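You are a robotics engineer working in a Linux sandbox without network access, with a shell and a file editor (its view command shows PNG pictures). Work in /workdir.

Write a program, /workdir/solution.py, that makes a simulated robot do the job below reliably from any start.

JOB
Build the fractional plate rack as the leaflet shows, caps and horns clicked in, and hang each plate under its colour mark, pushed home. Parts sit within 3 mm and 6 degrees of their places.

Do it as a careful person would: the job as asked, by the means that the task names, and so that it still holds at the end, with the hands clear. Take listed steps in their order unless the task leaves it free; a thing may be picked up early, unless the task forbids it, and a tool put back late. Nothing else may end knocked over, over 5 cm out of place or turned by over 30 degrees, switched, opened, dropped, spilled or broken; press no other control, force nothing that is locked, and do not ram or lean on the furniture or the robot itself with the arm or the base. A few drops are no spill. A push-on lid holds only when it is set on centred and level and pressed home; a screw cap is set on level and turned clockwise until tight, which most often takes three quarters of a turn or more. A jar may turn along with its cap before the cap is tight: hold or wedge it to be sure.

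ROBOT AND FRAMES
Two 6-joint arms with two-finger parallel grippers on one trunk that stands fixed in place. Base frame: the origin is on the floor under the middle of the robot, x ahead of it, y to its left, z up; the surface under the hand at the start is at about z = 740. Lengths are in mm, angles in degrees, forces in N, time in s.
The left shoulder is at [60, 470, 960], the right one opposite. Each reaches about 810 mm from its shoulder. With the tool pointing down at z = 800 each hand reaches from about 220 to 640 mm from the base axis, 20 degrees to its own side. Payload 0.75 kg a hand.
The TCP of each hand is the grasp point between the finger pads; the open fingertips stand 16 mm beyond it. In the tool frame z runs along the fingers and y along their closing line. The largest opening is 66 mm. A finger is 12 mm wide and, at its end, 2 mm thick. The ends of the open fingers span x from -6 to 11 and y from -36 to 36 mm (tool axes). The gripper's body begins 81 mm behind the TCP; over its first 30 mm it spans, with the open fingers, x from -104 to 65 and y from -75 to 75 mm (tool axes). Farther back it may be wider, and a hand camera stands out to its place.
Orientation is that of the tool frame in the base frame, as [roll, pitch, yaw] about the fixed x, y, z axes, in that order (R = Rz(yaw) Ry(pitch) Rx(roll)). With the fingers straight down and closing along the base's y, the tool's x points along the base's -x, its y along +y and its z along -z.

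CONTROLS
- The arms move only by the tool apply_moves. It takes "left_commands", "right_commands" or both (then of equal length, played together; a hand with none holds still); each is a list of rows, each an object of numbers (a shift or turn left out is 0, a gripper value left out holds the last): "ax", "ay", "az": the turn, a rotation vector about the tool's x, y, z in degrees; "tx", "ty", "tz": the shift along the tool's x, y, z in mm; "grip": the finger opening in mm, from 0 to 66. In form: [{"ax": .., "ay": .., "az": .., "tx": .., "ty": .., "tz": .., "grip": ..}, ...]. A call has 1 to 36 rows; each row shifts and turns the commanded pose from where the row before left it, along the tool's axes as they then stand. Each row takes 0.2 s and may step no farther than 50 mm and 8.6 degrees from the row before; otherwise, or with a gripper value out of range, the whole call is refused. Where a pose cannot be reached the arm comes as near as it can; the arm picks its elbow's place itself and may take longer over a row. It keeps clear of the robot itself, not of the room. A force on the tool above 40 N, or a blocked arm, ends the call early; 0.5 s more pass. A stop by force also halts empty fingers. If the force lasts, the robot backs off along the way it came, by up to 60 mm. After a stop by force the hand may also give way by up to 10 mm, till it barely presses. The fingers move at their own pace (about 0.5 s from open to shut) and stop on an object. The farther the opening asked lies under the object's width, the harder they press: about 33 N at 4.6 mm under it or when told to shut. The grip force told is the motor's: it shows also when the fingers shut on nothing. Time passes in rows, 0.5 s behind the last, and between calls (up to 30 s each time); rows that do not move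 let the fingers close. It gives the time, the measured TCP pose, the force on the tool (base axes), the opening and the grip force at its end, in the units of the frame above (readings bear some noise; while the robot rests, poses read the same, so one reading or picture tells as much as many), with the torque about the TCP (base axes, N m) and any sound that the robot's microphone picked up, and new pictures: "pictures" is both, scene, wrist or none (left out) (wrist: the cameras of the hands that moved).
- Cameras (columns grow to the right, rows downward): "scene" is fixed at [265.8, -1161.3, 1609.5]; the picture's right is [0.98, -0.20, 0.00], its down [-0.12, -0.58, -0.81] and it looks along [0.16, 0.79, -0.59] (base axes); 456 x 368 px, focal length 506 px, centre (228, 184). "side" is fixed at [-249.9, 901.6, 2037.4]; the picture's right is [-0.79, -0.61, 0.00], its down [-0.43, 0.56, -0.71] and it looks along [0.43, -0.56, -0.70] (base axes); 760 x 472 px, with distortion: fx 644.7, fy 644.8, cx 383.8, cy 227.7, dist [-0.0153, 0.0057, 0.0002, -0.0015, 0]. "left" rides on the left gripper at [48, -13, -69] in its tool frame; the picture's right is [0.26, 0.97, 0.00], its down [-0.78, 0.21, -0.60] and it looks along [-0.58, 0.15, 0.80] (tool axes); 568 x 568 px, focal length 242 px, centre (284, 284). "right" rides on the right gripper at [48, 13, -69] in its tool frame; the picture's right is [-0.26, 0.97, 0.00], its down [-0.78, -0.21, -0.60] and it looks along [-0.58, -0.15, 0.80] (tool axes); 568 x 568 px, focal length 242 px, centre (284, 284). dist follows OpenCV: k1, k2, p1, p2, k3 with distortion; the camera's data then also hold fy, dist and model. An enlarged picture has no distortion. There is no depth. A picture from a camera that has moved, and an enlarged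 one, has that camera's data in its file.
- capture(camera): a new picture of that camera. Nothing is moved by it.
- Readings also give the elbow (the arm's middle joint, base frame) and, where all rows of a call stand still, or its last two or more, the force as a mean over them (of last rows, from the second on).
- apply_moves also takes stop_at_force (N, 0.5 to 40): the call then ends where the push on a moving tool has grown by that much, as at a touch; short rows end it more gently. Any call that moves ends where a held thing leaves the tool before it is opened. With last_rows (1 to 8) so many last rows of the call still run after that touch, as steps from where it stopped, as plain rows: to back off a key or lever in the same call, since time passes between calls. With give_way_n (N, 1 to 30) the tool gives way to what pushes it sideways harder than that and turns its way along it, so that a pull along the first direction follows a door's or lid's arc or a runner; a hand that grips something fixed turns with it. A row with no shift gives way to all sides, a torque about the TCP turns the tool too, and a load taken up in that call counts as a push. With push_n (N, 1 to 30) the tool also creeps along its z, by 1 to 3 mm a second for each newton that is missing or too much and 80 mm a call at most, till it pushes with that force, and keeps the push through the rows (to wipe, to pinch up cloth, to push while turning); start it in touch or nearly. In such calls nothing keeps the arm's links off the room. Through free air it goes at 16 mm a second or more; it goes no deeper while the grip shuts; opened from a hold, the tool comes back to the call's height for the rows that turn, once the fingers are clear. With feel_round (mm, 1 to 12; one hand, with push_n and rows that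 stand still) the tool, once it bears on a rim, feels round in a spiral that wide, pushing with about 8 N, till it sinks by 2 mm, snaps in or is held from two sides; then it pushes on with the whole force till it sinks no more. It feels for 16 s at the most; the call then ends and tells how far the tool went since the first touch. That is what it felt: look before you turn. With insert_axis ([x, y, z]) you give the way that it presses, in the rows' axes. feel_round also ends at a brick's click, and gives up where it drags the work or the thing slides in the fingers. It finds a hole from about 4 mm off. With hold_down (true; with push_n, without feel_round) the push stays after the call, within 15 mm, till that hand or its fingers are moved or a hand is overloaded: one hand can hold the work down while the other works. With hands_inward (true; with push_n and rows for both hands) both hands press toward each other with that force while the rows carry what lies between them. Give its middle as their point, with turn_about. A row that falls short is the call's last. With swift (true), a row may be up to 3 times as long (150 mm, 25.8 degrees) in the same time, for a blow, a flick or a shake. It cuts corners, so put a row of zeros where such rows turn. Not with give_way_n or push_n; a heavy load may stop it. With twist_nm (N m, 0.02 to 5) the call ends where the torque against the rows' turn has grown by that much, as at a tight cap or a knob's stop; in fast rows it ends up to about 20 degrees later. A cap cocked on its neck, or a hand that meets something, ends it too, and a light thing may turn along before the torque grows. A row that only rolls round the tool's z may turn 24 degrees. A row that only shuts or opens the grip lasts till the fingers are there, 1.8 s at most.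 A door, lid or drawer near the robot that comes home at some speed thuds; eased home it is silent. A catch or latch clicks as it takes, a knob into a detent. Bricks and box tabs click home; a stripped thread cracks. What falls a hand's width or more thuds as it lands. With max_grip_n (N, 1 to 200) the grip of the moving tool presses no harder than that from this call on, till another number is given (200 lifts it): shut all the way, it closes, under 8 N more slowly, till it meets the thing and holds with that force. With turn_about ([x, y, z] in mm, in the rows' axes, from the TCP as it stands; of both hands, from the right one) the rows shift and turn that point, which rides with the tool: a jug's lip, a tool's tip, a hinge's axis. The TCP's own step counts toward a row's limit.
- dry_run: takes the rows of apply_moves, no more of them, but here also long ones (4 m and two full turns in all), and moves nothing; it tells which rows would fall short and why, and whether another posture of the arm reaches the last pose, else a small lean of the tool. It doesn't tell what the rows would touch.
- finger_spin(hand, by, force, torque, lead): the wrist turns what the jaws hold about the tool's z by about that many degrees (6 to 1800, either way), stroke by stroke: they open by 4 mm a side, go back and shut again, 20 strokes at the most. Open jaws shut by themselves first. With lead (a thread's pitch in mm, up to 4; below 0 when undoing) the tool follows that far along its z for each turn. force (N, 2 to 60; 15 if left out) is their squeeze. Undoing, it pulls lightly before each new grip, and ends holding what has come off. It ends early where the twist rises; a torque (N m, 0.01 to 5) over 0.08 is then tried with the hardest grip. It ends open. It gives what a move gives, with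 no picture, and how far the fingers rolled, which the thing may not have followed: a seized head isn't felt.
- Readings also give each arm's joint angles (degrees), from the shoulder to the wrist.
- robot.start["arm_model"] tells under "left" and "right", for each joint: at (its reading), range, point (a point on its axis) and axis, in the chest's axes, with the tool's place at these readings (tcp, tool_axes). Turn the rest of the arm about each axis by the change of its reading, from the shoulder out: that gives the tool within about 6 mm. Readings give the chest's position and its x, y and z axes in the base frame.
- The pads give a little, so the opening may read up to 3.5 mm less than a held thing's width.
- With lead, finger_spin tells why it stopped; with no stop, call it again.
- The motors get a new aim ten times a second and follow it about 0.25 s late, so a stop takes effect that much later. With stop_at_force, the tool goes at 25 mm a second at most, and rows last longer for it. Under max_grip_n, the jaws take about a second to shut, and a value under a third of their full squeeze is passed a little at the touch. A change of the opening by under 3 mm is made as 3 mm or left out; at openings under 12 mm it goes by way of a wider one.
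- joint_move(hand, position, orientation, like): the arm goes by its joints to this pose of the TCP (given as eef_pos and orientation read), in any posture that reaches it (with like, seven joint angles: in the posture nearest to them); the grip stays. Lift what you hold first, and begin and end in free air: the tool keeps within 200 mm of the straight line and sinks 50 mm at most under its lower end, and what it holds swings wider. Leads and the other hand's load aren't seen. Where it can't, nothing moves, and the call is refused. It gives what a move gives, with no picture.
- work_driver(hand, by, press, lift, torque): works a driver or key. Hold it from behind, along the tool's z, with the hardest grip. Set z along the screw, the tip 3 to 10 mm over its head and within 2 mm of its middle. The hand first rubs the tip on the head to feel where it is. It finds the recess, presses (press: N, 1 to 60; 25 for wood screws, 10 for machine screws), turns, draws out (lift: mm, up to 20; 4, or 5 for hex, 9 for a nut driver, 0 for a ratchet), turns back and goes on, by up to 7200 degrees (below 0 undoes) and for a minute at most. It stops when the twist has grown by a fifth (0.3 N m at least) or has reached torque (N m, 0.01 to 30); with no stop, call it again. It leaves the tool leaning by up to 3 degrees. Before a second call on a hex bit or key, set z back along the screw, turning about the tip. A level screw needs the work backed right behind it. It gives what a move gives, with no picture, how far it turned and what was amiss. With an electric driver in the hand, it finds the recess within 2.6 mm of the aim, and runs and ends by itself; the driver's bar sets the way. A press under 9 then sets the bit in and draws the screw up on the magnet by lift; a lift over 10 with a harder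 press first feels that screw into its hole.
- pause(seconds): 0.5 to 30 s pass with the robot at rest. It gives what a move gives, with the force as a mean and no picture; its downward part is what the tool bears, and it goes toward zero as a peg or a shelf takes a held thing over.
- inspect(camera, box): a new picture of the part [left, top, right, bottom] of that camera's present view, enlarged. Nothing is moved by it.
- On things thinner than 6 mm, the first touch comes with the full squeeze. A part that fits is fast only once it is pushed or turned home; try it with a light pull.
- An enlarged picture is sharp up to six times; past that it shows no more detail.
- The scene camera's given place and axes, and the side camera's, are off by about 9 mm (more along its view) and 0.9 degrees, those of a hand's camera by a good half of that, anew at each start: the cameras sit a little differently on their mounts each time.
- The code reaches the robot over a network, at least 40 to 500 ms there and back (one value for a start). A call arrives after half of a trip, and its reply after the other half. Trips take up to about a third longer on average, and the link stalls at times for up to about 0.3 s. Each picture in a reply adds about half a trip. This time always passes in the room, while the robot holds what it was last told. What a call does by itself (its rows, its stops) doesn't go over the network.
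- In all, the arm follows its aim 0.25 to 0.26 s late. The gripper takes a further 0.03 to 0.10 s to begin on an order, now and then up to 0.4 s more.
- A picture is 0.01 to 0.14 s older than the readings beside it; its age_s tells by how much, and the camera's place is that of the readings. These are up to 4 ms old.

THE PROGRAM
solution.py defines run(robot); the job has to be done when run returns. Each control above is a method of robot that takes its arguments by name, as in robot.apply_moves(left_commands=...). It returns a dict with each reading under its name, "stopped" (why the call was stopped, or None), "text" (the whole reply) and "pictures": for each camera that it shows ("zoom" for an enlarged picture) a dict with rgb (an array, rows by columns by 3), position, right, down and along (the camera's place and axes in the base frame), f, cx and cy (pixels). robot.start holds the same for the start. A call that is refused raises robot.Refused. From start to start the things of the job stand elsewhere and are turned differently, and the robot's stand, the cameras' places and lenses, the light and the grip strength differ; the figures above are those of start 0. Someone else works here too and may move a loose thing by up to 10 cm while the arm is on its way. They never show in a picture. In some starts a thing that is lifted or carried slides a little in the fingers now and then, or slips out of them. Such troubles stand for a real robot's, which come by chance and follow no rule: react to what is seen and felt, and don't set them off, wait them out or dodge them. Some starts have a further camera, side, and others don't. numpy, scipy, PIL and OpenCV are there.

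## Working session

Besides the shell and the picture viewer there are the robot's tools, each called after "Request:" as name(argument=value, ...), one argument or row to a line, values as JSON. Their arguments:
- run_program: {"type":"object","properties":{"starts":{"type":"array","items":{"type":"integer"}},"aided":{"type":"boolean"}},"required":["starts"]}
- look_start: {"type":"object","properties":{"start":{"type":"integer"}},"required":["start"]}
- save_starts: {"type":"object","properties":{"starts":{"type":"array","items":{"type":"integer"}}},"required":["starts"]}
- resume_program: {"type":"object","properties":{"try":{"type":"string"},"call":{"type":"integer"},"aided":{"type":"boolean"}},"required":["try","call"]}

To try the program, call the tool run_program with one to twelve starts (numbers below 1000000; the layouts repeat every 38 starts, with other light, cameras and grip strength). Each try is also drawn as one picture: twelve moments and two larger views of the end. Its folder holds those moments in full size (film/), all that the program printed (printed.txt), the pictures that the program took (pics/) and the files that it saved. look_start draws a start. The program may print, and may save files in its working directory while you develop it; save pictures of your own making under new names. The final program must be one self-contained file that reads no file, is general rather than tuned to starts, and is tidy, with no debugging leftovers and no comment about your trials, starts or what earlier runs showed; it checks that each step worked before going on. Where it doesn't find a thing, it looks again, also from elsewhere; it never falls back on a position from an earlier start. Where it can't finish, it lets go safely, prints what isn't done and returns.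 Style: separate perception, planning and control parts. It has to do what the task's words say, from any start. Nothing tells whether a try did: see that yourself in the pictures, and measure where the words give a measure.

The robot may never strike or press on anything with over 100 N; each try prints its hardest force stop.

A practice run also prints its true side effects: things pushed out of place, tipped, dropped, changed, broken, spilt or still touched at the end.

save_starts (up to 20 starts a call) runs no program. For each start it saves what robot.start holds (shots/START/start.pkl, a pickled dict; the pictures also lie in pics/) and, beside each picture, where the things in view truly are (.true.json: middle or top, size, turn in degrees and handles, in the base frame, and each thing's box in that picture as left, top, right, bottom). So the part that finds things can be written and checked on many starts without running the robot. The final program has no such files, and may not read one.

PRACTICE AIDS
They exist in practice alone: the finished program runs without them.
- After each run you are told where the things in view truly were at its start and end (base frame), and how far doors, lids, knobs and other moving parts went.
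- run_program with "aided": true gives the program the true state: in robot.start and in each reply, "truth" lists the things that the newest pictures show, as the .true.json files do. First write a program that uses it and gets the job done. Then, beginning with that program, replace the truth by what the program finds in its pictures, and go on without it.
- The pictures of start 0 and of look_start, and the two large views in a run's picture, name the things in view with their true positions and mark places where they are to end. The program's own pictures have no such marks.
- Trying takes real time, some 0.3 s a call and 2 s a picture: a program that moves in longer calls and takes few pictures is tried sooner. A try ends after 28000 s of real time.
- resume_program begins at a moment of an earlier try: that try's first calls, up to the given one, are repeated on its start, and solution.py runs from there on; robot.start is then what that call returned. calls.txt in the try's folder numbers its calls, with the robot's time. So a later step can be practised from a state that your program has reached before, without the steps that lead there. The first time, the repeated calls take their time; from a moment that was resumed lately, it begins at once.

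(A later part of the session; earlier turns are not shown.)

```bash
cd /workdir && ls && wc -l parts/*.py dev/*.py
```

```text
core.py
dev
parts
pics
py
runs
shots
solution.py
start0
tmp
   260 parts/10_geometry.py
   143 parts/20_models.py
   339 parts/30_perception.py
   107 parts/35_sight.py
   142 parts/40_arm.py
   124 parts/50_control.py
   290 parts/60_planning.py
   142 parts/70_handling.py
   219 parts/80_job.py
    53 dev/ba.py
    51 dev/ba2.py
    13 dev/build.py
    71 dev/cal.py
   102 dev/debug.py
    17 dev/err.py
    26 dev/err2.py
    21 dev/fing.py
    31 dev/fing2.py
    26 dev/g.py
    22 dev/geo.py
    47 dev/kin.py
    56 dev/lib0.py
    56 dev/model0.py
    15 dev/mont.py
    32 dev/plan.py
     8 dev/pm.py
    65 dev/world2.py
     1 dev/y0.py
  2479 total
```

```bash
cd /workdir && cat parts/10_geometry.py parts/20_models.py
```

```text
"""Builds the fractional plate rack and hangs the plates on it.

Parts of this file: geometry, models of the kit and the gripper, perception, the arms' model,
control, planning, and the job itself.  Lengths are in mm, angles in radians unless named so.
"""
from collections import namedtuple
from functools import partial
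from itertools import product

import cv2
import numpy as np
from scipy.spatial import ConvexHull
from scipy.spatial.transform import Rotation

DEG = np.pi / 180
EX, EY, EZ = np.eye(3)


# ======================================================================================
# Geometry: rigid poses (4 x 4 matrices) and simple solids
# ======================================================================================

def unit(v):
    v = np.asarray(v, float)
    return v / np.maximum(np.linalg.norm(v, axis=-1, keepdims=True), 1e-12)


def rot(vector):
    return cv2.Rodrigues(np.array(vector, float))[0]


def rotvec(matrix):
    return Rotation.from_matrix(matrix[:3, :3]).as_rotvec()


def pose(position=(0, 0, 0), rotation=np.eye(3)):
    out = np.eye(4)
    out[:3, :3], out[:3, 3] = rotation, position
    return out


def inverse(p):
    return pose(-p[:3, :3].T @ p[:3, 3], p[:3, :3].T)


def apply(p, points):
    return np.asarray(points, float) @ p[:3, :3].T + p[:3, 3]


def shifted(p, shift):
    return pose(shift) @ p


def motion(twist, centre):
    """The rigid motion that turns by twist[3:] about centre and shifts by twist[:3]."""
    turn = rot(twist[3:])
    return pose(centre + twist[:3] - turn @ centre, turn)


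def difference(goal, now):
    """The shift and the turn, in the outer axes, that take one pose to another."""
    return np.r_[goal[:3, 3] - now[:3, 3], rotvec(goal[:3, :3] @ now[:3, :3].T)]


def moved(p, twist):
    return motion(np.asarray(twist, float), p[:3, 3]) @ p


def spread(shift, turn_deg, axes=np.eye(3)):
    """Covariance of a pose from standard deviations along and about the given axes."""
    frame = np.kron(np.eye(2), axes)
    sigma = np.r_[np.broadcast_to(shift, 3), np.broadcast_to(turn_deg, 3) * DEG]
    return frame @ np.diag(sigma ** 2) @ frame.T


def pose_slopes(function, at, step=1e-5):
    """How the pose that a function gives shifts and turns with each of its arguments."""
    here = function(at)
    return np.array([difference(function(at + nudge), here) / step for nudge in step * np.eye(len(at))]).T


def sigmas(shift, turn_deg):
    return np.r_[[shift] * 3, [turn_deg * DEG] * 3]


def cube(middle, size):
    """The middles of a cube's faces."""
    return middle + np.r_[np.eye(3), -np.eye(3)] * size / 2


def thinned(points, pitch):
    return points[np.unique(np.round(points / pitch), axis=0, return_index=True)[1]]


class Belief:
    """A mean with its covariance."""

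    def __init__(self, mean, sigma):
        self.mean, self.covariance = np.array(mean, float), np.diag(np.square(sigma))

    def fade(self, part, kept, sigma):
        """Lets a part drift back toward a mean of zero and a spread of sigma."""
        scale = np.ones(len(self.mean))
        scale[part] = kept
        self.mean = self.mean * scale
        self.covariance = self.covariance * np.outer(scale, scale)
        self.covariance[part, part] += np.diag((1 - kept ** 2) * np.square(sigma))

    def observe(self, slopes, miss, noise):
        gain = self.covariance @ slopes.T @ np.linalg.inv(slopes @ self.covariance @ slopes.T + noise)
        self.mean = self.mean + gain @ miss
        self.covariance = self.covariance - gain @ slopes @ self.covariance


class Hull:
    """A convex solid whose edges are rounded by `bevel`."""

    def __init__(self, corners, colour, bevel=0.0, traced=True):
        self.corners = np.array(corners, float)
        self.colour, self.bevel, self.traced = colour, bevel, traced
        hull = ConvexHull(self.corners)
        normals = hull.equations[:, :3]
        edges = sorted((*sorted(set(hull.simplices[a]) & set(hull.simplices[b])), a, b)
                       for a in range(len(normals)) for b in hull.neighbors[a]
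                       if a < b and normals[a] @ normals[b] < 0.995)
        first, last, left, right = np.array(edges).T
        self.faces = np.stack([normals[left], normals[right]], axis=1)
        inset = bevel * self.faces.sum(1) / (1 + (normals[left] * normals[right]).sum(1))[:, None]
        self.start, self.span = self.corners[first] - inset, self.corners[last] - self.corners[first]
        self.planes, self.triangles = np.unique(hull.equations.round(4), axis=0), self.corners[hull.simplices]
        self.centre = (self.corners.min(0) + self.corners.max(0)) / 2
        self.radius = np.linalg.norm(self.corners - self.centre, axis=1).max()

    def outline(self, eye, pitch):
        """Edge points that face the eye, their tangents, and outward normals on the silhouette."""
        facing = np.einsum('efk,ek->ef', self.faces, eye - self.start) > 0
        length = np.linalg.norm(self.span, axis=1)
        tangent = self.span / length[:, None]
        middle = unit(self.faces.sum(1))
        out = unit(np.cross(tangent, eye - self.start))
        out *= np.sign((out * middle).sum(1))[:, None] * ~facing.all(1)[:, None]
        origin = self.start + self.bevel * np.where(facing.all(1)[:, None], middle, out)
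        free = np.maximum(length - 2 * self.bevel, 0)
        count = np.round(free / pitch).astype(int) * facing.any(1)
        edge = np.repeat(np.arange(len(count)), count)
        part = (np.arange(len(edge)) - np.repeat(np.cumsum(count) - count, count) + 0.5) / count[edge]
        along = self.bevel + part * free[edge]
        return origin[edge] + along[:, None] * tangent[edge], tangent[edge], out[edge]

    def entry(self, eye, rays):
        """How far along each unit ray the solid is entered; infinite for a miss."""
        slope = rays @ self.planes[:, :3].T
        room = -(self.planes[:, :3] @ eye + self.planes[:, 3] + 0.3 * self.bevel + 0.05)
        reach = room / np.where(slope == 0, 1e-12, slope)
        near = np.where(slope < 0, reach, 0).max(1)
        far = np.where(slope >= 0, reach, np.inf).min(1)
        return np.where(near < far, near, np.inf)

    def depth(self, points):
        """How deep points lie inside the solid; negative outside."""
        return -(points @ self.planes[:, :3].T + self.planes[:, 3]).max(-1)

    def skin(self, pitch):
        """Points on the surface, the corners among them."""
        count = int(2 * self.radius / pitch) + 2
        shares = np.array([(a, b, count - a - b) for a in range(count + 1) for b in range(count + 1 - a)]) / count
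        return np.r_[self.corners, thinned((shares @ self.triangles).reshape(-1, 3), pitch)]


def block(low, high, colour, bevel=0.0, traced=True):
    return Hull([(x, y, z) for x in (low[0], high[0]) for y in (low[1], high[1])
                 for z in (low[2], high[2])], colour, bevel, traced)


class Turned:
    """A solid of revolution about a line along x, from a closed profile of (x, radius) corners.

    `cores` are the tubes (from x, to x, inner radius, outer radius) that stand for its volume.
    """

    def __init__(self, profile, cores, colour, axis=(0, 0), traced=True):
        self.profile, self.cores = np.array(profile, float), cores
        self.colour, self.traced = colour, traced
        self.axis = np.r_[0.0, axis]
        side = np.roll(self.profile, -1, axis=0) - self.profile
        self.normals = unit(np.c_[-side[:, 1], side[:, 0]])
        low, high = self.profile[:, 0].min(), self.profile[:, 0].max()
        self.centre = self.axis + [(low + high) / 2, 0, 0]
        widest = self.profile[:, 1].max()
        self.radius = np.hypot((high - low) / 2, widest)
        self.corners = self.axis + [(x, y, z) for x in (low, high) for y in (-widest, widest)
                                    for z in (-widest, widest)]

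    def outline(self, eye, pitch):
        eye = eye - self.axis
        parts = []
        for k, (x, radius) in enumerate(self.profile):
            before, after = self.normals[k - 1], self.normals[k]
            if radius == 0:
                continue
            count = int(2 * np.pi * radius / pitch) + 6
            angle = (np.arange(count) + 0.5) * 2 * np.pi / count
            radial = np.c_[0 * angle, np.cos(angle), np.sin(angle)]
            points, tangent = x * EX + radius * radial, np.cross(EX, radial)
            faces = [n[0] * EX + n[1] * radial for n in (before, after)]
            facing = np.array([((eye - points) * face).sum(1) > 0 for face in faces])
            out = unit(np.cross(tangent, eye - points))
            out *= (np.sign((out * (faces[0] + faces[1])).sum(1)) * ~facing.all(0))[:, None]
            parts.append([a[facing.any(0)] for a in (points, tangent, out)])
            length = self.profile[(k + 1) % len(self.profile), 0] - x
            if after[1] > 0.999 and length > pitch and np.hypot(*eye[1:]) > radius:
                along = x + np.arange(pitch / 2, length, pitch)
                for sign in (-1, 1):
                    angle = np.arctan2(eye[2], eye[1]) + sign * np.arccos(radius / np.hypot(*eye[1:]))
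                    out = np.tile([0, np.cos(angle), np.sin(angle)], (len(along), 1))
                    parts.append([np.outer(along, EX) + radius * out, 0 * out + EX, out])
        points, tangent, out = (np.vstack(a) for a in zip(*parts))
        return points + self.axis, tangent, out

    def entry(self, eye, rays):
        eye = eye - self.axis
        forward = np.where(rays[:, 0] == 0, 1e-12, rays[:, 0])
        a = np.maximum((rays[:, 1:] ** 2).sum(1), 1e-12)
        closest = -(rays[:, 1:] @ eye[1:]) / a
        gap = eye[1:] @ eye[1:] - a * closest ** 2
        best = np.full(len(rays), np.inf)
        for low, high, inner, outer in self.cores:
            ends = (np.array([[low], [high]]) - eye[0]) / forward
            chord, hole = (np.sqrt(np.maximum(r ** 2 - gap, 0) / a) for r in (outer - 0.05, inner))
            near = np.maximum(ends.min(0), closest - chord)
            near = np.where(abs(near - closest) < hole, closest + hole, near)
            hit = (near < np.minimum(ends.max(0), closest + chord)) & (near > 0)
            best = np.where(hit, np.minimum(best, near), best)
        return best

    def depth(self, points):
        points = points - self.axis
        x, r = points[..., 0], np.hypot(points[..., 1], points[..., 2])
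        return np.max([np.min([x - low, high - x, outer - r, r - inner if inner else outer + 0 * r], axis=0)
                       for low, high, inner, outer in self.cores] or [0 * x - np.inf], axis=0)

    def skin(self, pitch):
        sides = zip(self.profile, np.roll(self.profile, -1, axis=0))
        rims = np.vstack([np.linspace(a, b, int(np.linalg.norm(b - a) / pitch) + 1, endpoint=False) for a, b in sides])
        return self.axis + [(x, radius * np.cos(angle), radius * np.sin(angle)) for x, radius in rims for angle in
                            np.linspace(0, 2 * np.pi, int(2 * np.pi * radius / pitch) + 1, endpoint=False)]


class Body:
    """A rigid thing: its solids in its own frame, and that frame's pose."""

    def __init__(self, kind, solids, where):
        self.kind, self.solids, self.pose = kind, solids, where

    def at(self, where):
        return Body(self.kind, self.solids, where)

    @property
    def position(self):
        return self.pose[:3, 3]


# ======================================================================================
# Models of the kit and of the gripper
#
# The kit's frame lies on the table under the middle of the panel's seat: x points away from
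# the robot, y along the panel, z up.  Every part has its own x along that x when it is built in.
# ======================================================================================

TABLE_Z = 740.0
TABLE_COLOUR = (165, 140, 100)
GREY, BLACK, STEEL = (72, 72, 72), (28, 28, 30), (125, 125, 125)
PLYWOOD, RED, PAPER, GRIPPER_GREY = (185, 165, 110), (170, 45, 45), (205, 205, 200), (50, 52, 56)

BASE_TOP, POST_TOP, POST_Y = 12.0, 112.5, 167.0
PANEL_HALF, PANEL_HEIGHT, PANEL_FACE = 170.0, 100.0, -6.0
HOLE_HEIGHT, HOLE_PITCH = 57.0, 112.6
HORN_RADIUS, HORN_LENGTH, PEG_LENGTH = 23.5, 52.2, 11.6
CAP_HEIGHT, CAP_TOP = 15.0, 4.0
BORE = 26.2
RINGS = {'bumper': (35.0, 8.0, (45, 45, 50)), 'orange': (44.0, 4.0, (190, 90, 35)),
         'teal': (48.0, 6.0, (40, 115, 120)), 'white': (52.0, 10.0, (195, 195, 195))}
MARKS = {'orange': HOLE_PITCH, 'teal': 0.0, 'white': -HOLE_PITCH}
SIDES = (-1, 1)


def panel_solids():
    solids = [block([PANEL_FACE, -PANEL_HALF, 0], [-PANEL_FACE, PANEL_HALF, PANEL_HEIGHT], PLYWOOD)]
    for colour, y in MARKS.items():
        solids.append(block([PANEL_FACE - 0.1, y - 30, PANEL_HEIGHT - 7.2], [PANEL_FACE, y + 30, PANEL_HEIGHT],
                            RINGS[colour][2]))
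        solids.append(Turned([(PANEL_FACE - 0.01, 0), (PANEL_FACE - 0.01, 9.5), (PANEL_FACE, 0)], [],
                             PLYWOOD, (y, HOLE_HEIGHT)))
    return solids


def cap_solids():
    """The origin is at the middle of the cap's underside, which comes to lie on the post."""
    return [block([-15.1, -10.5, 0], [15.1, 10.5, CAP_TOP], RED, 1.0)] + [
        block([s * 12.5, -10.5, CAP_TOP - CAP_HEIGHT], [s * 15.1, 10.5, 0], RED, 0.6) for s in SIDES]


def horn_solids():
    """The origin is at the middle of the horn's body; the peg points along x."""
    nose, back, tip = -HORN_LENGTH / 2, HORN_LENGTH / 2, HORN_LENGTH / 2 + PEG_LENGTH
    profile = [(nose, 0), (nose, 20.8), (nose + 4.5, HORN_RADIUS), (back, HORN_RADIUS), (back, 8.9),
               (tip - 2.1, 8.9), (tip, 6.8), (tip, 0)]
    cores = [(nose, nose + 4.5, 0, 20.8), (nose + 4.5, back, 0, HORN_RADIUS), (back, tip - 2.1, 0, 8.9)]
    return [Turned(profile, cores, BLACK)]


def ring_solids(radius, thickness, colour):
    half = thickness / 2
    return [Turned([(-half, BORE), (-half, radius), (half, radius), (half, BORE)],
                   [(-half, half, BORE, radius)], colour)]


SOLIDS = {'panel': panel_solids(), 'cap': cap_solids(), 'horn': horn_solids(),
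          **{kind: ring_solids(*size) for kind, size in RINGS.items()}}
LIFTS = {'panel': 45.0, 'cap': 45.0, 'horn': 60.0, 'bumper': 80.0, 'orange': 112.0, 'teal': 112.0, 'white': 112.0}
WEIGHTS = {'panel': 2.5, 'cap': 0.1, 'horn': 1.0, 'bumper': 0.2, 'orange': 1.2, 'teal': 2.4, 'white': 4.9}


class Part(Body):
    """A loose part.

    `firm`: it is held in its place, so cameras can take their bearings from it.
    `way_out`: the straight move that frees it.  `used`: a step of the job has claimed it.
    """

    def __init__(self, kind, where, firm=False):
        super().__init__(kind, SOLIDS[kind], where)
        self.firm, self.way_out, self.used = firm, LIFTS[kind] * EZ, False


def base_solids():
    solids = [block([-85, -190, 0], [35, 190, BASE_TOP], GREY, 1.5)]
    flange = ((11.5, BASE_TOP), (11.5, POST_TOP), (8.3, POST_TOP), (6.5, POST_TOP - 8), (6.5, BASE_TOP))
    for end in SIDES:
        solids.append(block([-11.5, end * 171, BASE_TOP], [11.5, end * 176, POST_TOP], GREY, 0.7))
        solids += [Hull([(s * x, end * y, z) for y in (158, 171) for x, z in flange], GREY, 0.5) for s in SIDES]
    return solids


def packed_kit(frame):
    """The fixtures, and the parts that come packed in them, for a kit whose frame is given."""
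    def part(kind, *position):
        return Part(kind, frame @ pose(position), firm=kind != 'panel')

    fixtures = [Body('base', base_solids(), frame)]
    parts = [part('panel', 105, 0, 6)] + [part('horn', 85.1, -240.9 - 80 * k, 27.5) for k in range(3)]
    clips = [block([105 + s * 6.7, y - 10, 0], [105 + s * 10, y + 10, 22], GREY, traced=False)
             for s in SIDES for y in (-110, 110)]
    fixtures.append(Body('holder', clips, frame))
    fixtures.append(Body('cradle', [block([60.1, -432.7, 0], [110.5, -208.3, 1.3], STEEL, 0.5)], frame))
    for y, kinds in ((262.9, ('orange', 'teal', 'orange', 'white', 'teal')),
                     (382.9, ('teal', 'orange', 'white', 'orange', 'teal')), (-392.3, ('bumper',) * 3)):
        solids = [block([-91, y - 36.5, 0], [36 * len(kinds) - 95, y + 36.5, 3.3], STEEL, 0.5)]
        for slot, kind in enumerate(kinds):
            x, (radius, thickness, _) = 36 * slot - 75, RINGS[kind]
            parts.append(part(kind, x, y, radius + 3.9))
            solids += [block([x + s * (thickness / 2 + 0.7), y - 31.3, 3.3],
                             [x + s * (thickness / 2 + 3.7), y + 31.3, 28.5], STEEL, 0.5) for s in SIDES]
        fixtures.append(Body('stand', solids, frame))
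    keep_out = Hull([(x + depth, y, z) for x, z in ((215, 50), (340, 270)) for depth in (0, 60) for y in (-280, 380)],
                    PAPER, traced=False)
    fixtures.append(Body('leaflet', [keep_out], frame))
    return fixtures, parts


class Scene:
    """What is known to stand on the table."""

    def __init__(self, frame):
        self.frame = frame
        self.fixtures, self.parts = packed_kit(frame)

    def bodies(self, *left_out):
        return [body for body in self.fixtures + self.parts if body not in left_out]

    def landmarks(self):
        return self.fixtures + [part for part in self.parts if part.firm]


TIP = np.array([3.7, 0.0, 16.0])
FINGER = ((-1.07, -0.34, 15.8), (8.43, 0, 16.5), (-1.07, 1.0, 15.8), (8.43, 1.35, 16.5),
          (-21.3, 5.3, -40), (-21.3, 6, -40), (19.0, 6.2, -40), (19.7, 26.5, -40))
CARRIAGE = [(x, y, z) for x, z in ((-23, -55), (-23, -82), (31, -82), (31, -52), (25, -35), (-15, -35))
            for y in (-1, 24)]
HAND_BODY = [Hull([(x, y, z) for x in (-18, 22) for y in (-75, 75) for z in (-81, -104)]
                  + [(x, y, z) for x in (-34, 36) for y in (-22, 22) for z in (-94, -108)], GRIPPER_GREY, traced=False),
             block([-34, -33, -225], [42, 33, -108], GRIPPER_GREY, traced=False),
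             block([-106, -22, -132], [-34, 22, -84], GRIPPER_GREY, traced=False)]


def finger_solids(corners, opening, traced):
    return [Hull([(x, s * (y + opening / 2), z) for x, y, z in corners], GRIPPER_GREY, traced=traced)
            for s in SIDES]


def hand_solids(opening):
    """The gripper in the tool's frame; only the fingers have edges that are looked for."""
    return finger_solids(FINGER, opening, True) + finger_solids(CARRIAGE, opening, False) + HAND_BODY
```

```bash
cd /workdir && cat parts/30_perception.py parts/35_sight.py
```

```text
# ======================================================================================
# Perception: fitting the models' edges to the pictures
# ======================================================================================

OPPONENT = np.array([[0.58, 0.58, 0.58], [1.2, 0.0, -1.2], [-0.7, 1.4, -0.7]], np.float32)
PEAKS = 4


def shade(rgb):
    """Colours as brightness and two stressed hues, on a scale that ignores the light's level."""
    return np.log(np.asarray(rgb, np.float32) + 20) @ OPPONENT.T


class Lens:
    """How a camera maps points to pixels."""

    def __init__(self, data):
        self.f, self.middle = data['f'], np.array([data['cx'], data['cy']])
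        self.size = np.array(data['rgb'].shape[1::-1])

    def project(self, camera, points):
        local = apply(inverse(camera), points)
        return self.middle + self.f * local[..., :2] / np.maximum(local[..., 2:], 1e-3)

    def rays(self, camera, pixels):
        flat = (np.asarray(pixels, float) - self.middle) / self.f
        return unit(np.concatenate([flat, np.ones_like(flat[..., :1])], axis=-1)) @ camera[:3, :3].T

    def contains(self, pixels, border=3):
        return ((pixels > border) & (pixels < self.size - border)).all(-1)


class Picture(Lens):
    """One picture, free of distortion."""

    def __init__(self, data):
        super().__init__(data)
        self.rgb = np.ascontiguousarray(data['rgb'])
        if 'dist' in data:
            matrix = np.array([[self.f, 0, data['cx'] - 0.5], [0, self.f, data['cy'] - 0.5], [0, 0, 1]])
            self.rgb = cv2.undistort(self.rgb, matrix, np.array(data['dist']))
        self.shades = cv2.GaussianBlur(shade(self.rgb), (0, 0), 0.8)

    def sample(self, pixels):
        grid = (pixels - 0.5).astype(np.float32)
        return cv2.remap(self.shades, grid, None, cv2.INTER_LINEAR, borderMode=cv2.BORDER_REPLICATE)


def given_camera(data):
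    axes = Rotation.from_matrix(np.c_[data['right'], data['down'], data['along']]).as_matrix()
    return pose(data['position'], axes)


class View:
    """Pictures taken from one camera pose, the hands that may be in the way, and that pose's covariance."""

    def __init__(self, camera, pictures, hands=(), doubt=None):
        self.camera, self.pictures, self.hands, self.doubt = camera, pictures, list(hands), doubt


def cast(bodies, eye, rays):
    """The distance to the first solid along each ray, and that solid's colour."""
    distance = np.full(len(rays), np.inf)
    colour = np.tile(np.array(TABLE_COLOUR, float), (len(rays), 1))
    for body in bodies:
        local_eye, local_rays = apply(inverse(body.pose), eye), rays @ body.pose[:3, :3]
        for solid in body.solids:
            toward = solid.centre - local_eye
            span = toward @ toward - solid.radius ** 2
            near = np.nonzero(local_rays @ toward > (np.sqrt(span) if span > 0 else -np.inf))[0]
            if len(near):
                entry = solid.entry(local_eye, local_rays[near])
                first = entry < distance[near]
                distance[near[first]], colour[near[first]] = entry[first], solid.colour
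    return distance, colour


class Edges:
    """The points of the bodies' edges that a picture should show."""

    def __init__(self, camera, picture, bodies, others=(), spacing=5.0):
        eye, parts = camera[:3, 3], [[np.zeros((0, n)) for n in (3, 3, 3, 3, 1)]]
        axis = picture.rays(camera, picture.size / 2)
        cone = np.arccos((picture.rays(camera, [[0, 0], picture.size, picture.size * [0, 1],
                                                picture.size * [1, 0]]) @ axis).min())
        for index, body in enumerate(bodies):
            local_eye, axes = apply(inverse(body.pose), eye), body.pose[:3, :3]
            for solid in body.solids:
                toward = axes @ (solid.centre - local_eye)
                far = np.linalg.norm(toward)
                aside = np.arccos(np.clip(toward @ axis / far, -1, 1))
                if solid.traced and (far < solid.radius or aside < cone + np.arcsin(solid.radius / far)):
                    pitch = spacing * max(far - solid.radius / 2, 50) / picture.f
                    points, tangent, out = solid.outline(local_eye, pitch)
                    parts.append([apply(body.pose, points), tangent @ axes.T, out @ axes.T,
                                  0 * points + solid.colour, np.full((len(points), 1), index)])
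        points, tangent, out, inner, owner = (np.vstack(a) for a in zip(*parts))
        self.total = len(points)
        pixels = picture.project(camera, points)
        keep = np.nonzero(picture.contains(pixels) & ((points - eye) @ camera[:3, 2] > 10))[0]
        far = np.linalg.norm(points[keep] - eye, axis=1)
        beside = points[keep] + out[keep] * (1.5 * far / picture.f)[:, None]
        hit, outer = cast([*bodies, *others], eye, unit(beside - eye))
        seen = hit > far * (1 - 3 / picture.f) - 1.0
        keep, outer = keep[seen], outer[seen]
        step = unit(picture.project(camera, points[keep] + 0.05 * tangent[keep]) - pixels[keep])
        normal = np.c_[-step[:, 1], step[:, 0]]
        away = picture.project(camera, points[keep] + 0.05 * out[keep]) - pixels[keep]
        normal[(normal * away).sum(1) < 0] *= -1
        rim = out[keep].any(1)
        contrast = (shade(outer) - shade(inner[keep])) * rim[:, None]
        signed = np.linalg.norm(contrast, axis=1) > 0.55
        self.index, self.points, self.pixels, self.normal = keep, points[keep], pixels[keep], normal
        self.owner = owner[keep, 0].astype(int)
        self.contrast = unit(contrast) * signed[:, None]
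        self.weight = np.where(signed, 1.0, np.where(rim, 0.6, 0.35))
        self.camera, self.picture = camera, picture

    def slopes(self, centre):
        """Pixels that each edge point moves along its normal per unit of twist about centre."""
        local = apply(inverse(self.camera), self.points)
        across = -(self.normal * local[:, :2]).sum(1) / local[:, 2]
        gain = (np.c_[self.normal, across] * (self.picture.f / local[:, 2:])) @ self.camera[:3, :3].T
        return np.c_[gain, np.cross(self.points - centre, gain)]

    def search(self, reach):
        """The strongest fitting edges within reach along each normal: offsets and strengths."""
        if not len(self.points):
            return np.zeros((0, PEAKS)), np.zeros((0, PEAKS))
        steps = np.arange(-reach - 2, reach + 3.0)
        line = self.pixels[:, None] + steps[:, None] * self.normal[:, None]
        sideways = self.normal[:, None, ::-1] * [-1, 1]
        profile = sum(self.picture.sample(line + k * sideways) for k in (-2, -1, 0, 1, 2)) / 5
        change = (profile[:, 2:] - profile[:, :-2]) / 2
        slope = np.where(self.contrast.any(1)[:, None], np.einsum('nsc,nc->ns', change, self.contrast),
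                         0.8 * np.linalg.norm(change, axis=2))
        before, here, after = slope[:, :-2], slope[:, 1:-1], slope[:, 2:]
        height = np.where((here >= before) & (here > after), np.maximum(here - 0.012, 0), 0)
        place = steps[2:-2] + 0.5 * (before - after) / np.minimum(before - 2 * here + after, -1e-6)
        best = np.argsort(-height, axis=1)[:, :PEAKS]
        height = np.take_along_axis(height, best, axis=1)
        return np.take_along_axis(place, best, axis=1), height / (height + 0.05)

    def tolerance(self):
        """How far, in pixels, a true edge may lie off the model's."""
        far = np.linalg.norm(self.points - self.camera[:3, 3], axis=1)
        return np.hypot(0.7, 0.2 * self.picture.f / far)

    def agreement(self):
        """For each point, how well an edge lies on it, from 0 to 1."""
        slack = 1.5 * self.tolerance()[:, None]
        offset, strength = self.search(int(3 + slack.max(initial=0)))
        return (np.minimum(2 * strength, 1) * np.exp(-0.5 * (offset / slack) ** 2)).max(1)


class Fit:
    """The rigid motion of some bodies that lays their edges on those in the pictures."""

    PASSES, TRIALS, KEPT = 4, 500, 8
    WORTH = 0.12

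    def __init__(self, views, bodies, centre, prior, others=()):
        self.views, self.bodies, self.others = views, bodies, others
        self.centre, self.prior = np.array(centre, float), np.linalg.inv(prior)
        self.twist, self.covariance = np.zeros(6), prior
        self.random = np.random.default_rng(0)
        window = prior
        for turn in range(self.PASSES):
            if not self._improve(window, turn):
                break
            window = np.linalg.inv(np.linalg.inv(0.3 * window) + np.linalg.inv(self.covariance) / 150)
        self.motion = motion(self.twist, self.centre)
        self.pose = self.motion @ bodies[0].pose
        self._judge()

    def edges(self):
        bodies = [b.at(motion(self.twist, self.centre) @ b.pose) for b in self.bodies]
        return [Edges(view.camera, picture, bodies, [*self.others, *view.hands])
                for view in self.views for picture in view.pictures]

    def _improve(self, window, turn):
        found = []
        for edges in self.edges():
            if len(edges.points):
                slopes = edges.slopes(self.centre + self.twist[:3])
                doubt = np.percentile(np.sqrt(np.einsum('ni,ij,nj->n', slopes, window, slopes)), 75)
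                found.append((2.5 * doubt + 3, edges, slopes))
        if not found:
            return False
        limit = max(45, min(reach for reach, _, _ in found))
        parts = [(slopes, *edges.search(int(min(reach, 70))), edges.weight,
                  np.hypot(edges.tolerance(), 0.06 * reach * (turn < self.PASSES - 1)))
                 for reach, edges, slopes in found if reach <= limit]
        slopes, offset, strength, weight, slack = (np.concatenate(a) for a in zip(*parts))
        strength = strength * weight[:, None]
        if (strength[:, 0] > 0).sum() < 6:
            return False
        slopes, offset = slopes / slack[:, None], offset / slack[:, None]
        steps = np.zeros((1, 6))
        if turn < self.PASSES - 1:
            steps = np.r_[steps, self._guesses(slopes, offset, strength, window)]
        for _ in range(6):
            miss = offset - (steps @ slopes.T)[..., None]
            match = strength * np.exp(-0.25 * miss ** 2)
            pick = match.argmax(2)[..., None]
            match, miss = (np.take_along_axis(a, pick, 2)[..., 0] for a in (match, miss))
            weighted = self.WORTH * match[..., None] * slopes
            information = weighted.transpose(0, 2, 1) @ slopes + self.prior
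            pull = np.einsum('hni,hn->hi', weighted, miss) - (self.twist + steps) @ self.prior
            steps = steps + np.linalg.solve(information, pull[..., None])[..., 0]
        best = self._scores(steps, slopes, offset, strength).argmax()
        self.twist = np.r_[self.twist[:3] + steps[best, :3], rotvec(rot(steps[best, 3:]) @ rot(self.twist[3:]))]
        self.covariance = np.linalg.inv(information[best])
        return True

    def _guesses(self, slopes, offset, strength, window):
        """The best of many motions, each made to fit a few edges drawn at random."""
        odds = strength.ravel() ** 2
        drawn = self.random.choice(odds.size, (self.TRIALS, 6), p=odds / odds.sum())
        used = np.arange(6) < self.random.integers(3, 7, (self.TRIALS, 1))
        rows, goal = slopes[drawn // PEAKS] * used[..., None], offset.ravel()[drawn]
        steps = np.linalg.solve(rows.transpose(0, 2, 1) @ rows + np.linalg.inv(window),
                                np.einsum('hni,hn->hi', rows, goal)[..., None])[..., 0]
        few = slice(None, None, len(slopes) // 400 + 1)
        scores = self._scores(steps, slopes[few] / 1.5, offset[few] / 1.5, strength[few] * few.step)
        return steps[np.argsort(-scores)[:self.KEPT]]

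    def _scores(self, steps, slopes, offset, strength):
        miss = (offset - (steps @ slopes.T)[..., None]).astype(np.float32)
        twists = self.twist + steps
        return (2 * self.WORTH * (strength * np.exp(-0.25 * miss ** 2)).max(2).sum(1)
                - 0.5 * np.einsum('hi,ij,hj->h', twists, self.prior, twists))

    def _judge(self):
        """`support`: the weight of the edge points in view; `quality`: the share of it that is met."""
        edges = self.edges()
        self.support = sum(e.weight.sum() for e in edges)
        self.score = sum(e.weight @ e.agreement() for e in edges)
        self.quality = self.score / max(self.support, 1e-9)
        self.good = self.quality > 0.5 and self.support > 12


# ======================================================================================
# Perception: looking for things by their colour
# ======================================================================================

PALETTE = shade([TABLE_COLOUR, RED, GREY, BLACK, (200, 170, 40), (50, 125, 65)]
                + [RINGS[kind][2] for kind in MARKS])
TABLE_GRID = np.array([(x, y, TABLE_Z) for x in range(200, 740, 20) for y in range(-640, 560, 20)])


def likeness(view, colour):
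    """For each pixel of a view's first picture, how likely it shows a thing of that colour."""
    picture = view.pictures[0]
    pixels = picture.project(view.camera, TABLE_GRID)
    table = picture.sample(pixels[picture.contains(pixels)][None])[0]
    wooden = table[:, 1] >= np.percentile(table[:, 1], 50)
    shades = picture.shades - np.median(table[wooden], axis=0) + PALETTE[0]
    odds = np.exp(-0.5 * (((shades[:, :, None] - PALETTE) / np.float32([0.7, 0.25, 0.25])) ** 2).sum(-1) ** 0.75)
    alike = np.linalg.norm((PALETTE - shade(colour)) * [0.25, 1, 1], axis=1) < 0.3
    return odds[..., alike].sum(-1) / (odds.sum(-1) + 1e-9)


def covered(view, bodies):
    """The pixels of a view's first picture that the bodies cover."""
    picture = view.pictures[0]
    mask = np.zeros(picture.size[::-1], np.uint8)
    for body in bodies:
        for solid in body.solids:
            points = apply(body.pose, solid.corners if isinstance(solid, Hull) else solid.skin(20))
            points = points[(points - view.camera[:3, 3]) @ view.camera[:3, 2] > 5]
            if len(points) > 2:
                cv2.fillConvexPoly(mask, cv2.convexHull(picture.project(view.camera, points).astype(np.int32)), 1)
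    return mask


def scan(view, colour, points, blur, known=(), surround=0.0):
    """The evidence for a colour at each of the points, above zero if it is there.

    Where known bodies cover a point, or it lies outside the picture, there is no evidence.
    """
    picture = view.pictures[0]
    free = 1.0 - cv2.dilate(covered(view, [*known, *view.hands]), np.ones((3, 3), np.uint8))
    alike = (likeness(view, colour) * free).astype(np.float32)
    width = blur * picture.f / np.linalg.norm(points.reshape(-1, 3).mean(0) - view.camera[:3, 3])
    evidence = (cv2.GaussianBlur(alike - np.float32(0.1 * free), (0, 0), width)
                - surround * cv2.GaussianBlur(alike, (0, 0), 4 * width))
    pixels = picture.project(view.camera, points)
    column, row = np.moveaxis(np.clip(pixels, 0, picture.size - 1).astype(int), -1, 0)
    return evidence[row, column] * picture.contains(pixels, 0)


def on_table(x, y, yaw, height=0.0):
    return pose([x, y, TABLE_Z + height], rot(yaw * EZ))


def peaks(places, scores, apart, count):
    """The indices of the highest scores whose places lie apart from each other."""
    scores = np.array(scores, float)
    for _ in range(count):
        best = scores.argmax()
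        yield best
        scores[np.linalg.norm(places - places[best], axis=1) < apart] = -np.inf


def kit_guesses(views):
    """The frames of the kit at which its plates and its dark parts best match the pictures."""
    _, parts = packed_kit(np.eye(4))
    samples = {RINGS[kind][2]: np.vstack([apply(p.pose, p.solids[0].skin(60)[::4]) for p in parts if p.kind == kind])
               for kind in ('orange', 'teal')}
    samples[GREY] = np.array([(x, y, BASE_TOP) for x in (-70, -25, 20) for y in range(-170, 171, 68)]
                             + [p.position for p in parts if p.kind in ('horn', 'bumper')] * 3)
    places = np.array([(x, y, TABLE_Z) for x in range(340, 641, 10) for y in range(-400, 401, 10)])
    yaws = np.arange(-20, 21, 4) * DEG
    score = 0
    for colour, points in samples.items():
        points = places[:, None, None] + np.array([points @ rot(yaw * EZ).T for yaw in yaws])
        score += sum(scan(view, colour, points.astype(np.float32), 8).mean(-1) for view in views)
    return [on_table(*places[k, :2], yaws[score[k].argmax()]) for k in peaks(places, score.max(1), 40, 12)]


def match_kit(views, frame):
    """Refines a guess of the kit's frame; also tells how well the kit then fits the pictures."""
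    level = np.eye(6)[:, [0, 1, 5]]
    for unknown in (spread([20, 20, 0], [0, 0, 4]), spread([8, 8, 0], [0, 0, 1.5])):
        fixtures, parts = packed_kit(frame)
        packed = fixtures + [part for part in parts if part.kind != 'panel']
        information, pull, fits = 1e-9 * np.eye(3), np.zeros(3), []
        for view in views:
            lever = pose_slopes(lambda twist: motion(twist, view.camera[:3, 3]) @ frame, np.zeros(6))
            doubt = lever @ view.doubt @ lever.T
            fits.append(Fit([view], packed, frame[:3, 3], doubt + unknown))
            if fits[-1].good:
                weight = level.T @ np.linalg.inv(doubt + fits[-1].covariance)
                information, pull = information + weight @ level, pull + weight @ fits[-1].twist
        frame = moved(frame, level @ np.linalg.solve(information, pull))
    return frame, sum(fit.score for fit in fits) / max(sum(fit.support for fit in fits), 300)


# ======================================================================================
# Perception: taking pictures, and keeping the scene and the cameras' poses up to date
# ======================================================================================

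def resting_poses(kind):
    """The ways in which a part can lie on the table, at the table's origin."""
    if kind == 'cap':
        return [pose([0, 0, CAP_HEIGHT - CAP_TOP], rot(yaw * DEG * EZ)) for yaw in range(0, 180, 30)]
    return []


class Sight:
    """The cameras.  Every picture from a hand also improves the calibration of its arm."""

    def __init__(self, robot, arms):
        self.robot, self.arms, self.scene = robot, arms, None
        self.lenses = {name: Lens(data) for name, data in robot.start['pictures'].items()}
        self.fixed = {name: given_camera(data) for name, data in robot.start['pictures'].items() if name not in arms}

    def camera(self, name):
        return self.fixed[name] if name in self.fixed else self.arms[name].tool @ self.arms[name].eye

    def _picture(self, name, around):
        """A new picture; enlarged around some points if these are given."""
        if around is None:
            data = self.robot.capture(camera=name)['pictures'][name]
        else:
            lens = self.lenses[name]
            pixels = np.clip(lens.project(self.camera(name), around), 0, lens.size)
            half = np.clip(np.ptp(pixels, axis=0).max() / 2, lens.size.min() / 12, lens.size.min() / 2)
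            middle = np.clip((pixels.min(0) + pixels.max(0)) / 2, half, lens.size - half)
            box = [int(v) for v in (*(middle - half), *(middle + half))]
            data = self.robot.inspect(camera=name, box=box)['pictures']['zoom']
        if name in self.arms:
            self.arms[name].q = backward(name, given_camera(data) @ inverse(self.arms[name].mount))
        return Picture(data)

    def _view(self, name, pictures):
        camera, arm = self.camera(name), self.arms.get(name)
        doubt = arm.calibration.doubt(arm.q, arm.eye) if arm else spread([6, 6, 10], 0.7, camera[:3, :3])
        return View(camera, pictures, [arm.hand for arm in self.arms.values()], doubt)

    def _take_bearings(self, name, view):
        """Corrects a camera's pose by the landmarks that it sees."""
        landmarks = self.scene.landmarks()
        fit = Fit([view], landmarks, view.camera[:3, 3], view.doubt, self.scene.bodies(*landmarks))
        if fit.good and name in self.arms:
            self.arms[name].recalibrate(inverse(fit.motion) @ view.camera, fit.covariance)
        elif fit.good:
            self.fixed[name] = inverse(fit.motion) @ view.camera
        return fit.good

    def look(self, name, around=None):
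        pictures = [self._picture(name, around)]
        if name in self.arms and not self._take_bearings(name, self._view(name, pictures)):
            self.arms[name].calibration.distrust()
            self._take_bearings(name, self._view(name, pictures))
        return self._view(name, pictures)

    def find_eye(self, arm):
        """Finds where a hand's camera truly sits, from its own fingers."""
        pictures = [self._picture(arm.side, None), self._picture(arm.side, apply(arm.tool, cube(TIP - 10 * EZ, 40)))]
        fingers = Body('hand', hand_solids(arm.opening), np.eye(4))
        fit = Fit([View(arm.mount, pictures)], [fingers], arm.mount[:3, 3], spread(4, 0.25))
        if fit.good:
            arm.eye = inverse(fit.motion) @ arm.mount
        return fit.good

    def find_kit(self):
        """Finds the kit anywhere on the table; gives the views that show it, or None."""
        views = {name: self._view(name, [self._picture(name, None)]) for name in self.lenses}
        for guess in kit_guesses(list(views.values())):
            frame, quality = match_kit(list(views.values()), guess)
            if quality > 0.55:
                self.scene = Scene(frame)
                for name, view in views.items():
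                    self._take_bearings(name, view)
                return {name: self._view(name, view.pictures) for name, view in views.items()}
        return None

    def fit(self, part, views, prior, centre=None):
        return Fit(views, [part], part.position if centre is None else centre, prior, self.scene.bodies(part))

    def measure(self, part, views, prior, centre=None):
        """Updates a part's pose; false if it is not about where it was thought to be."""
        fit = self.fit(part, views, prior, centre)
        if fit.good:
            part.pose = fit.pose
        return fit.good

    def search(self, kind, views):
        """Looks over the table for a part of a kind that is not in the scene yet, and adds it."""
        places = np.array([(x, y, TABLE_Z + 10) for x in range(170, 780, 4) for y in range(-720, 520, 4)], np.float32)
        evidence = np.array([scan(view, SOLIDS[kind][0].colour, places, 7, self.scene.bodies(), surround=2.0)
                             for view in views.values()])
        for k in peaks(places, evidence.sum(0), 40, 4):
            name = list(views)[evidence[:, k].argmax()]
            view = self.look(name, cube(places[k], 110))
            guesses = [Part(kind, on_table(*places[k, :2], 0) @ rest) for rest in resting_poses(kind)]
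            fit = max((self.fit(guess, [view], spread([8, 8, 0.7], [0.5, 0.5, 15])) for guess in guesses),
                      key=lambda fit: fit.quality)
            if fit.good:
                self.scene.parts.append(Part(kind, fit.pose))
                return self.scene.parts[-1]
        return None
```

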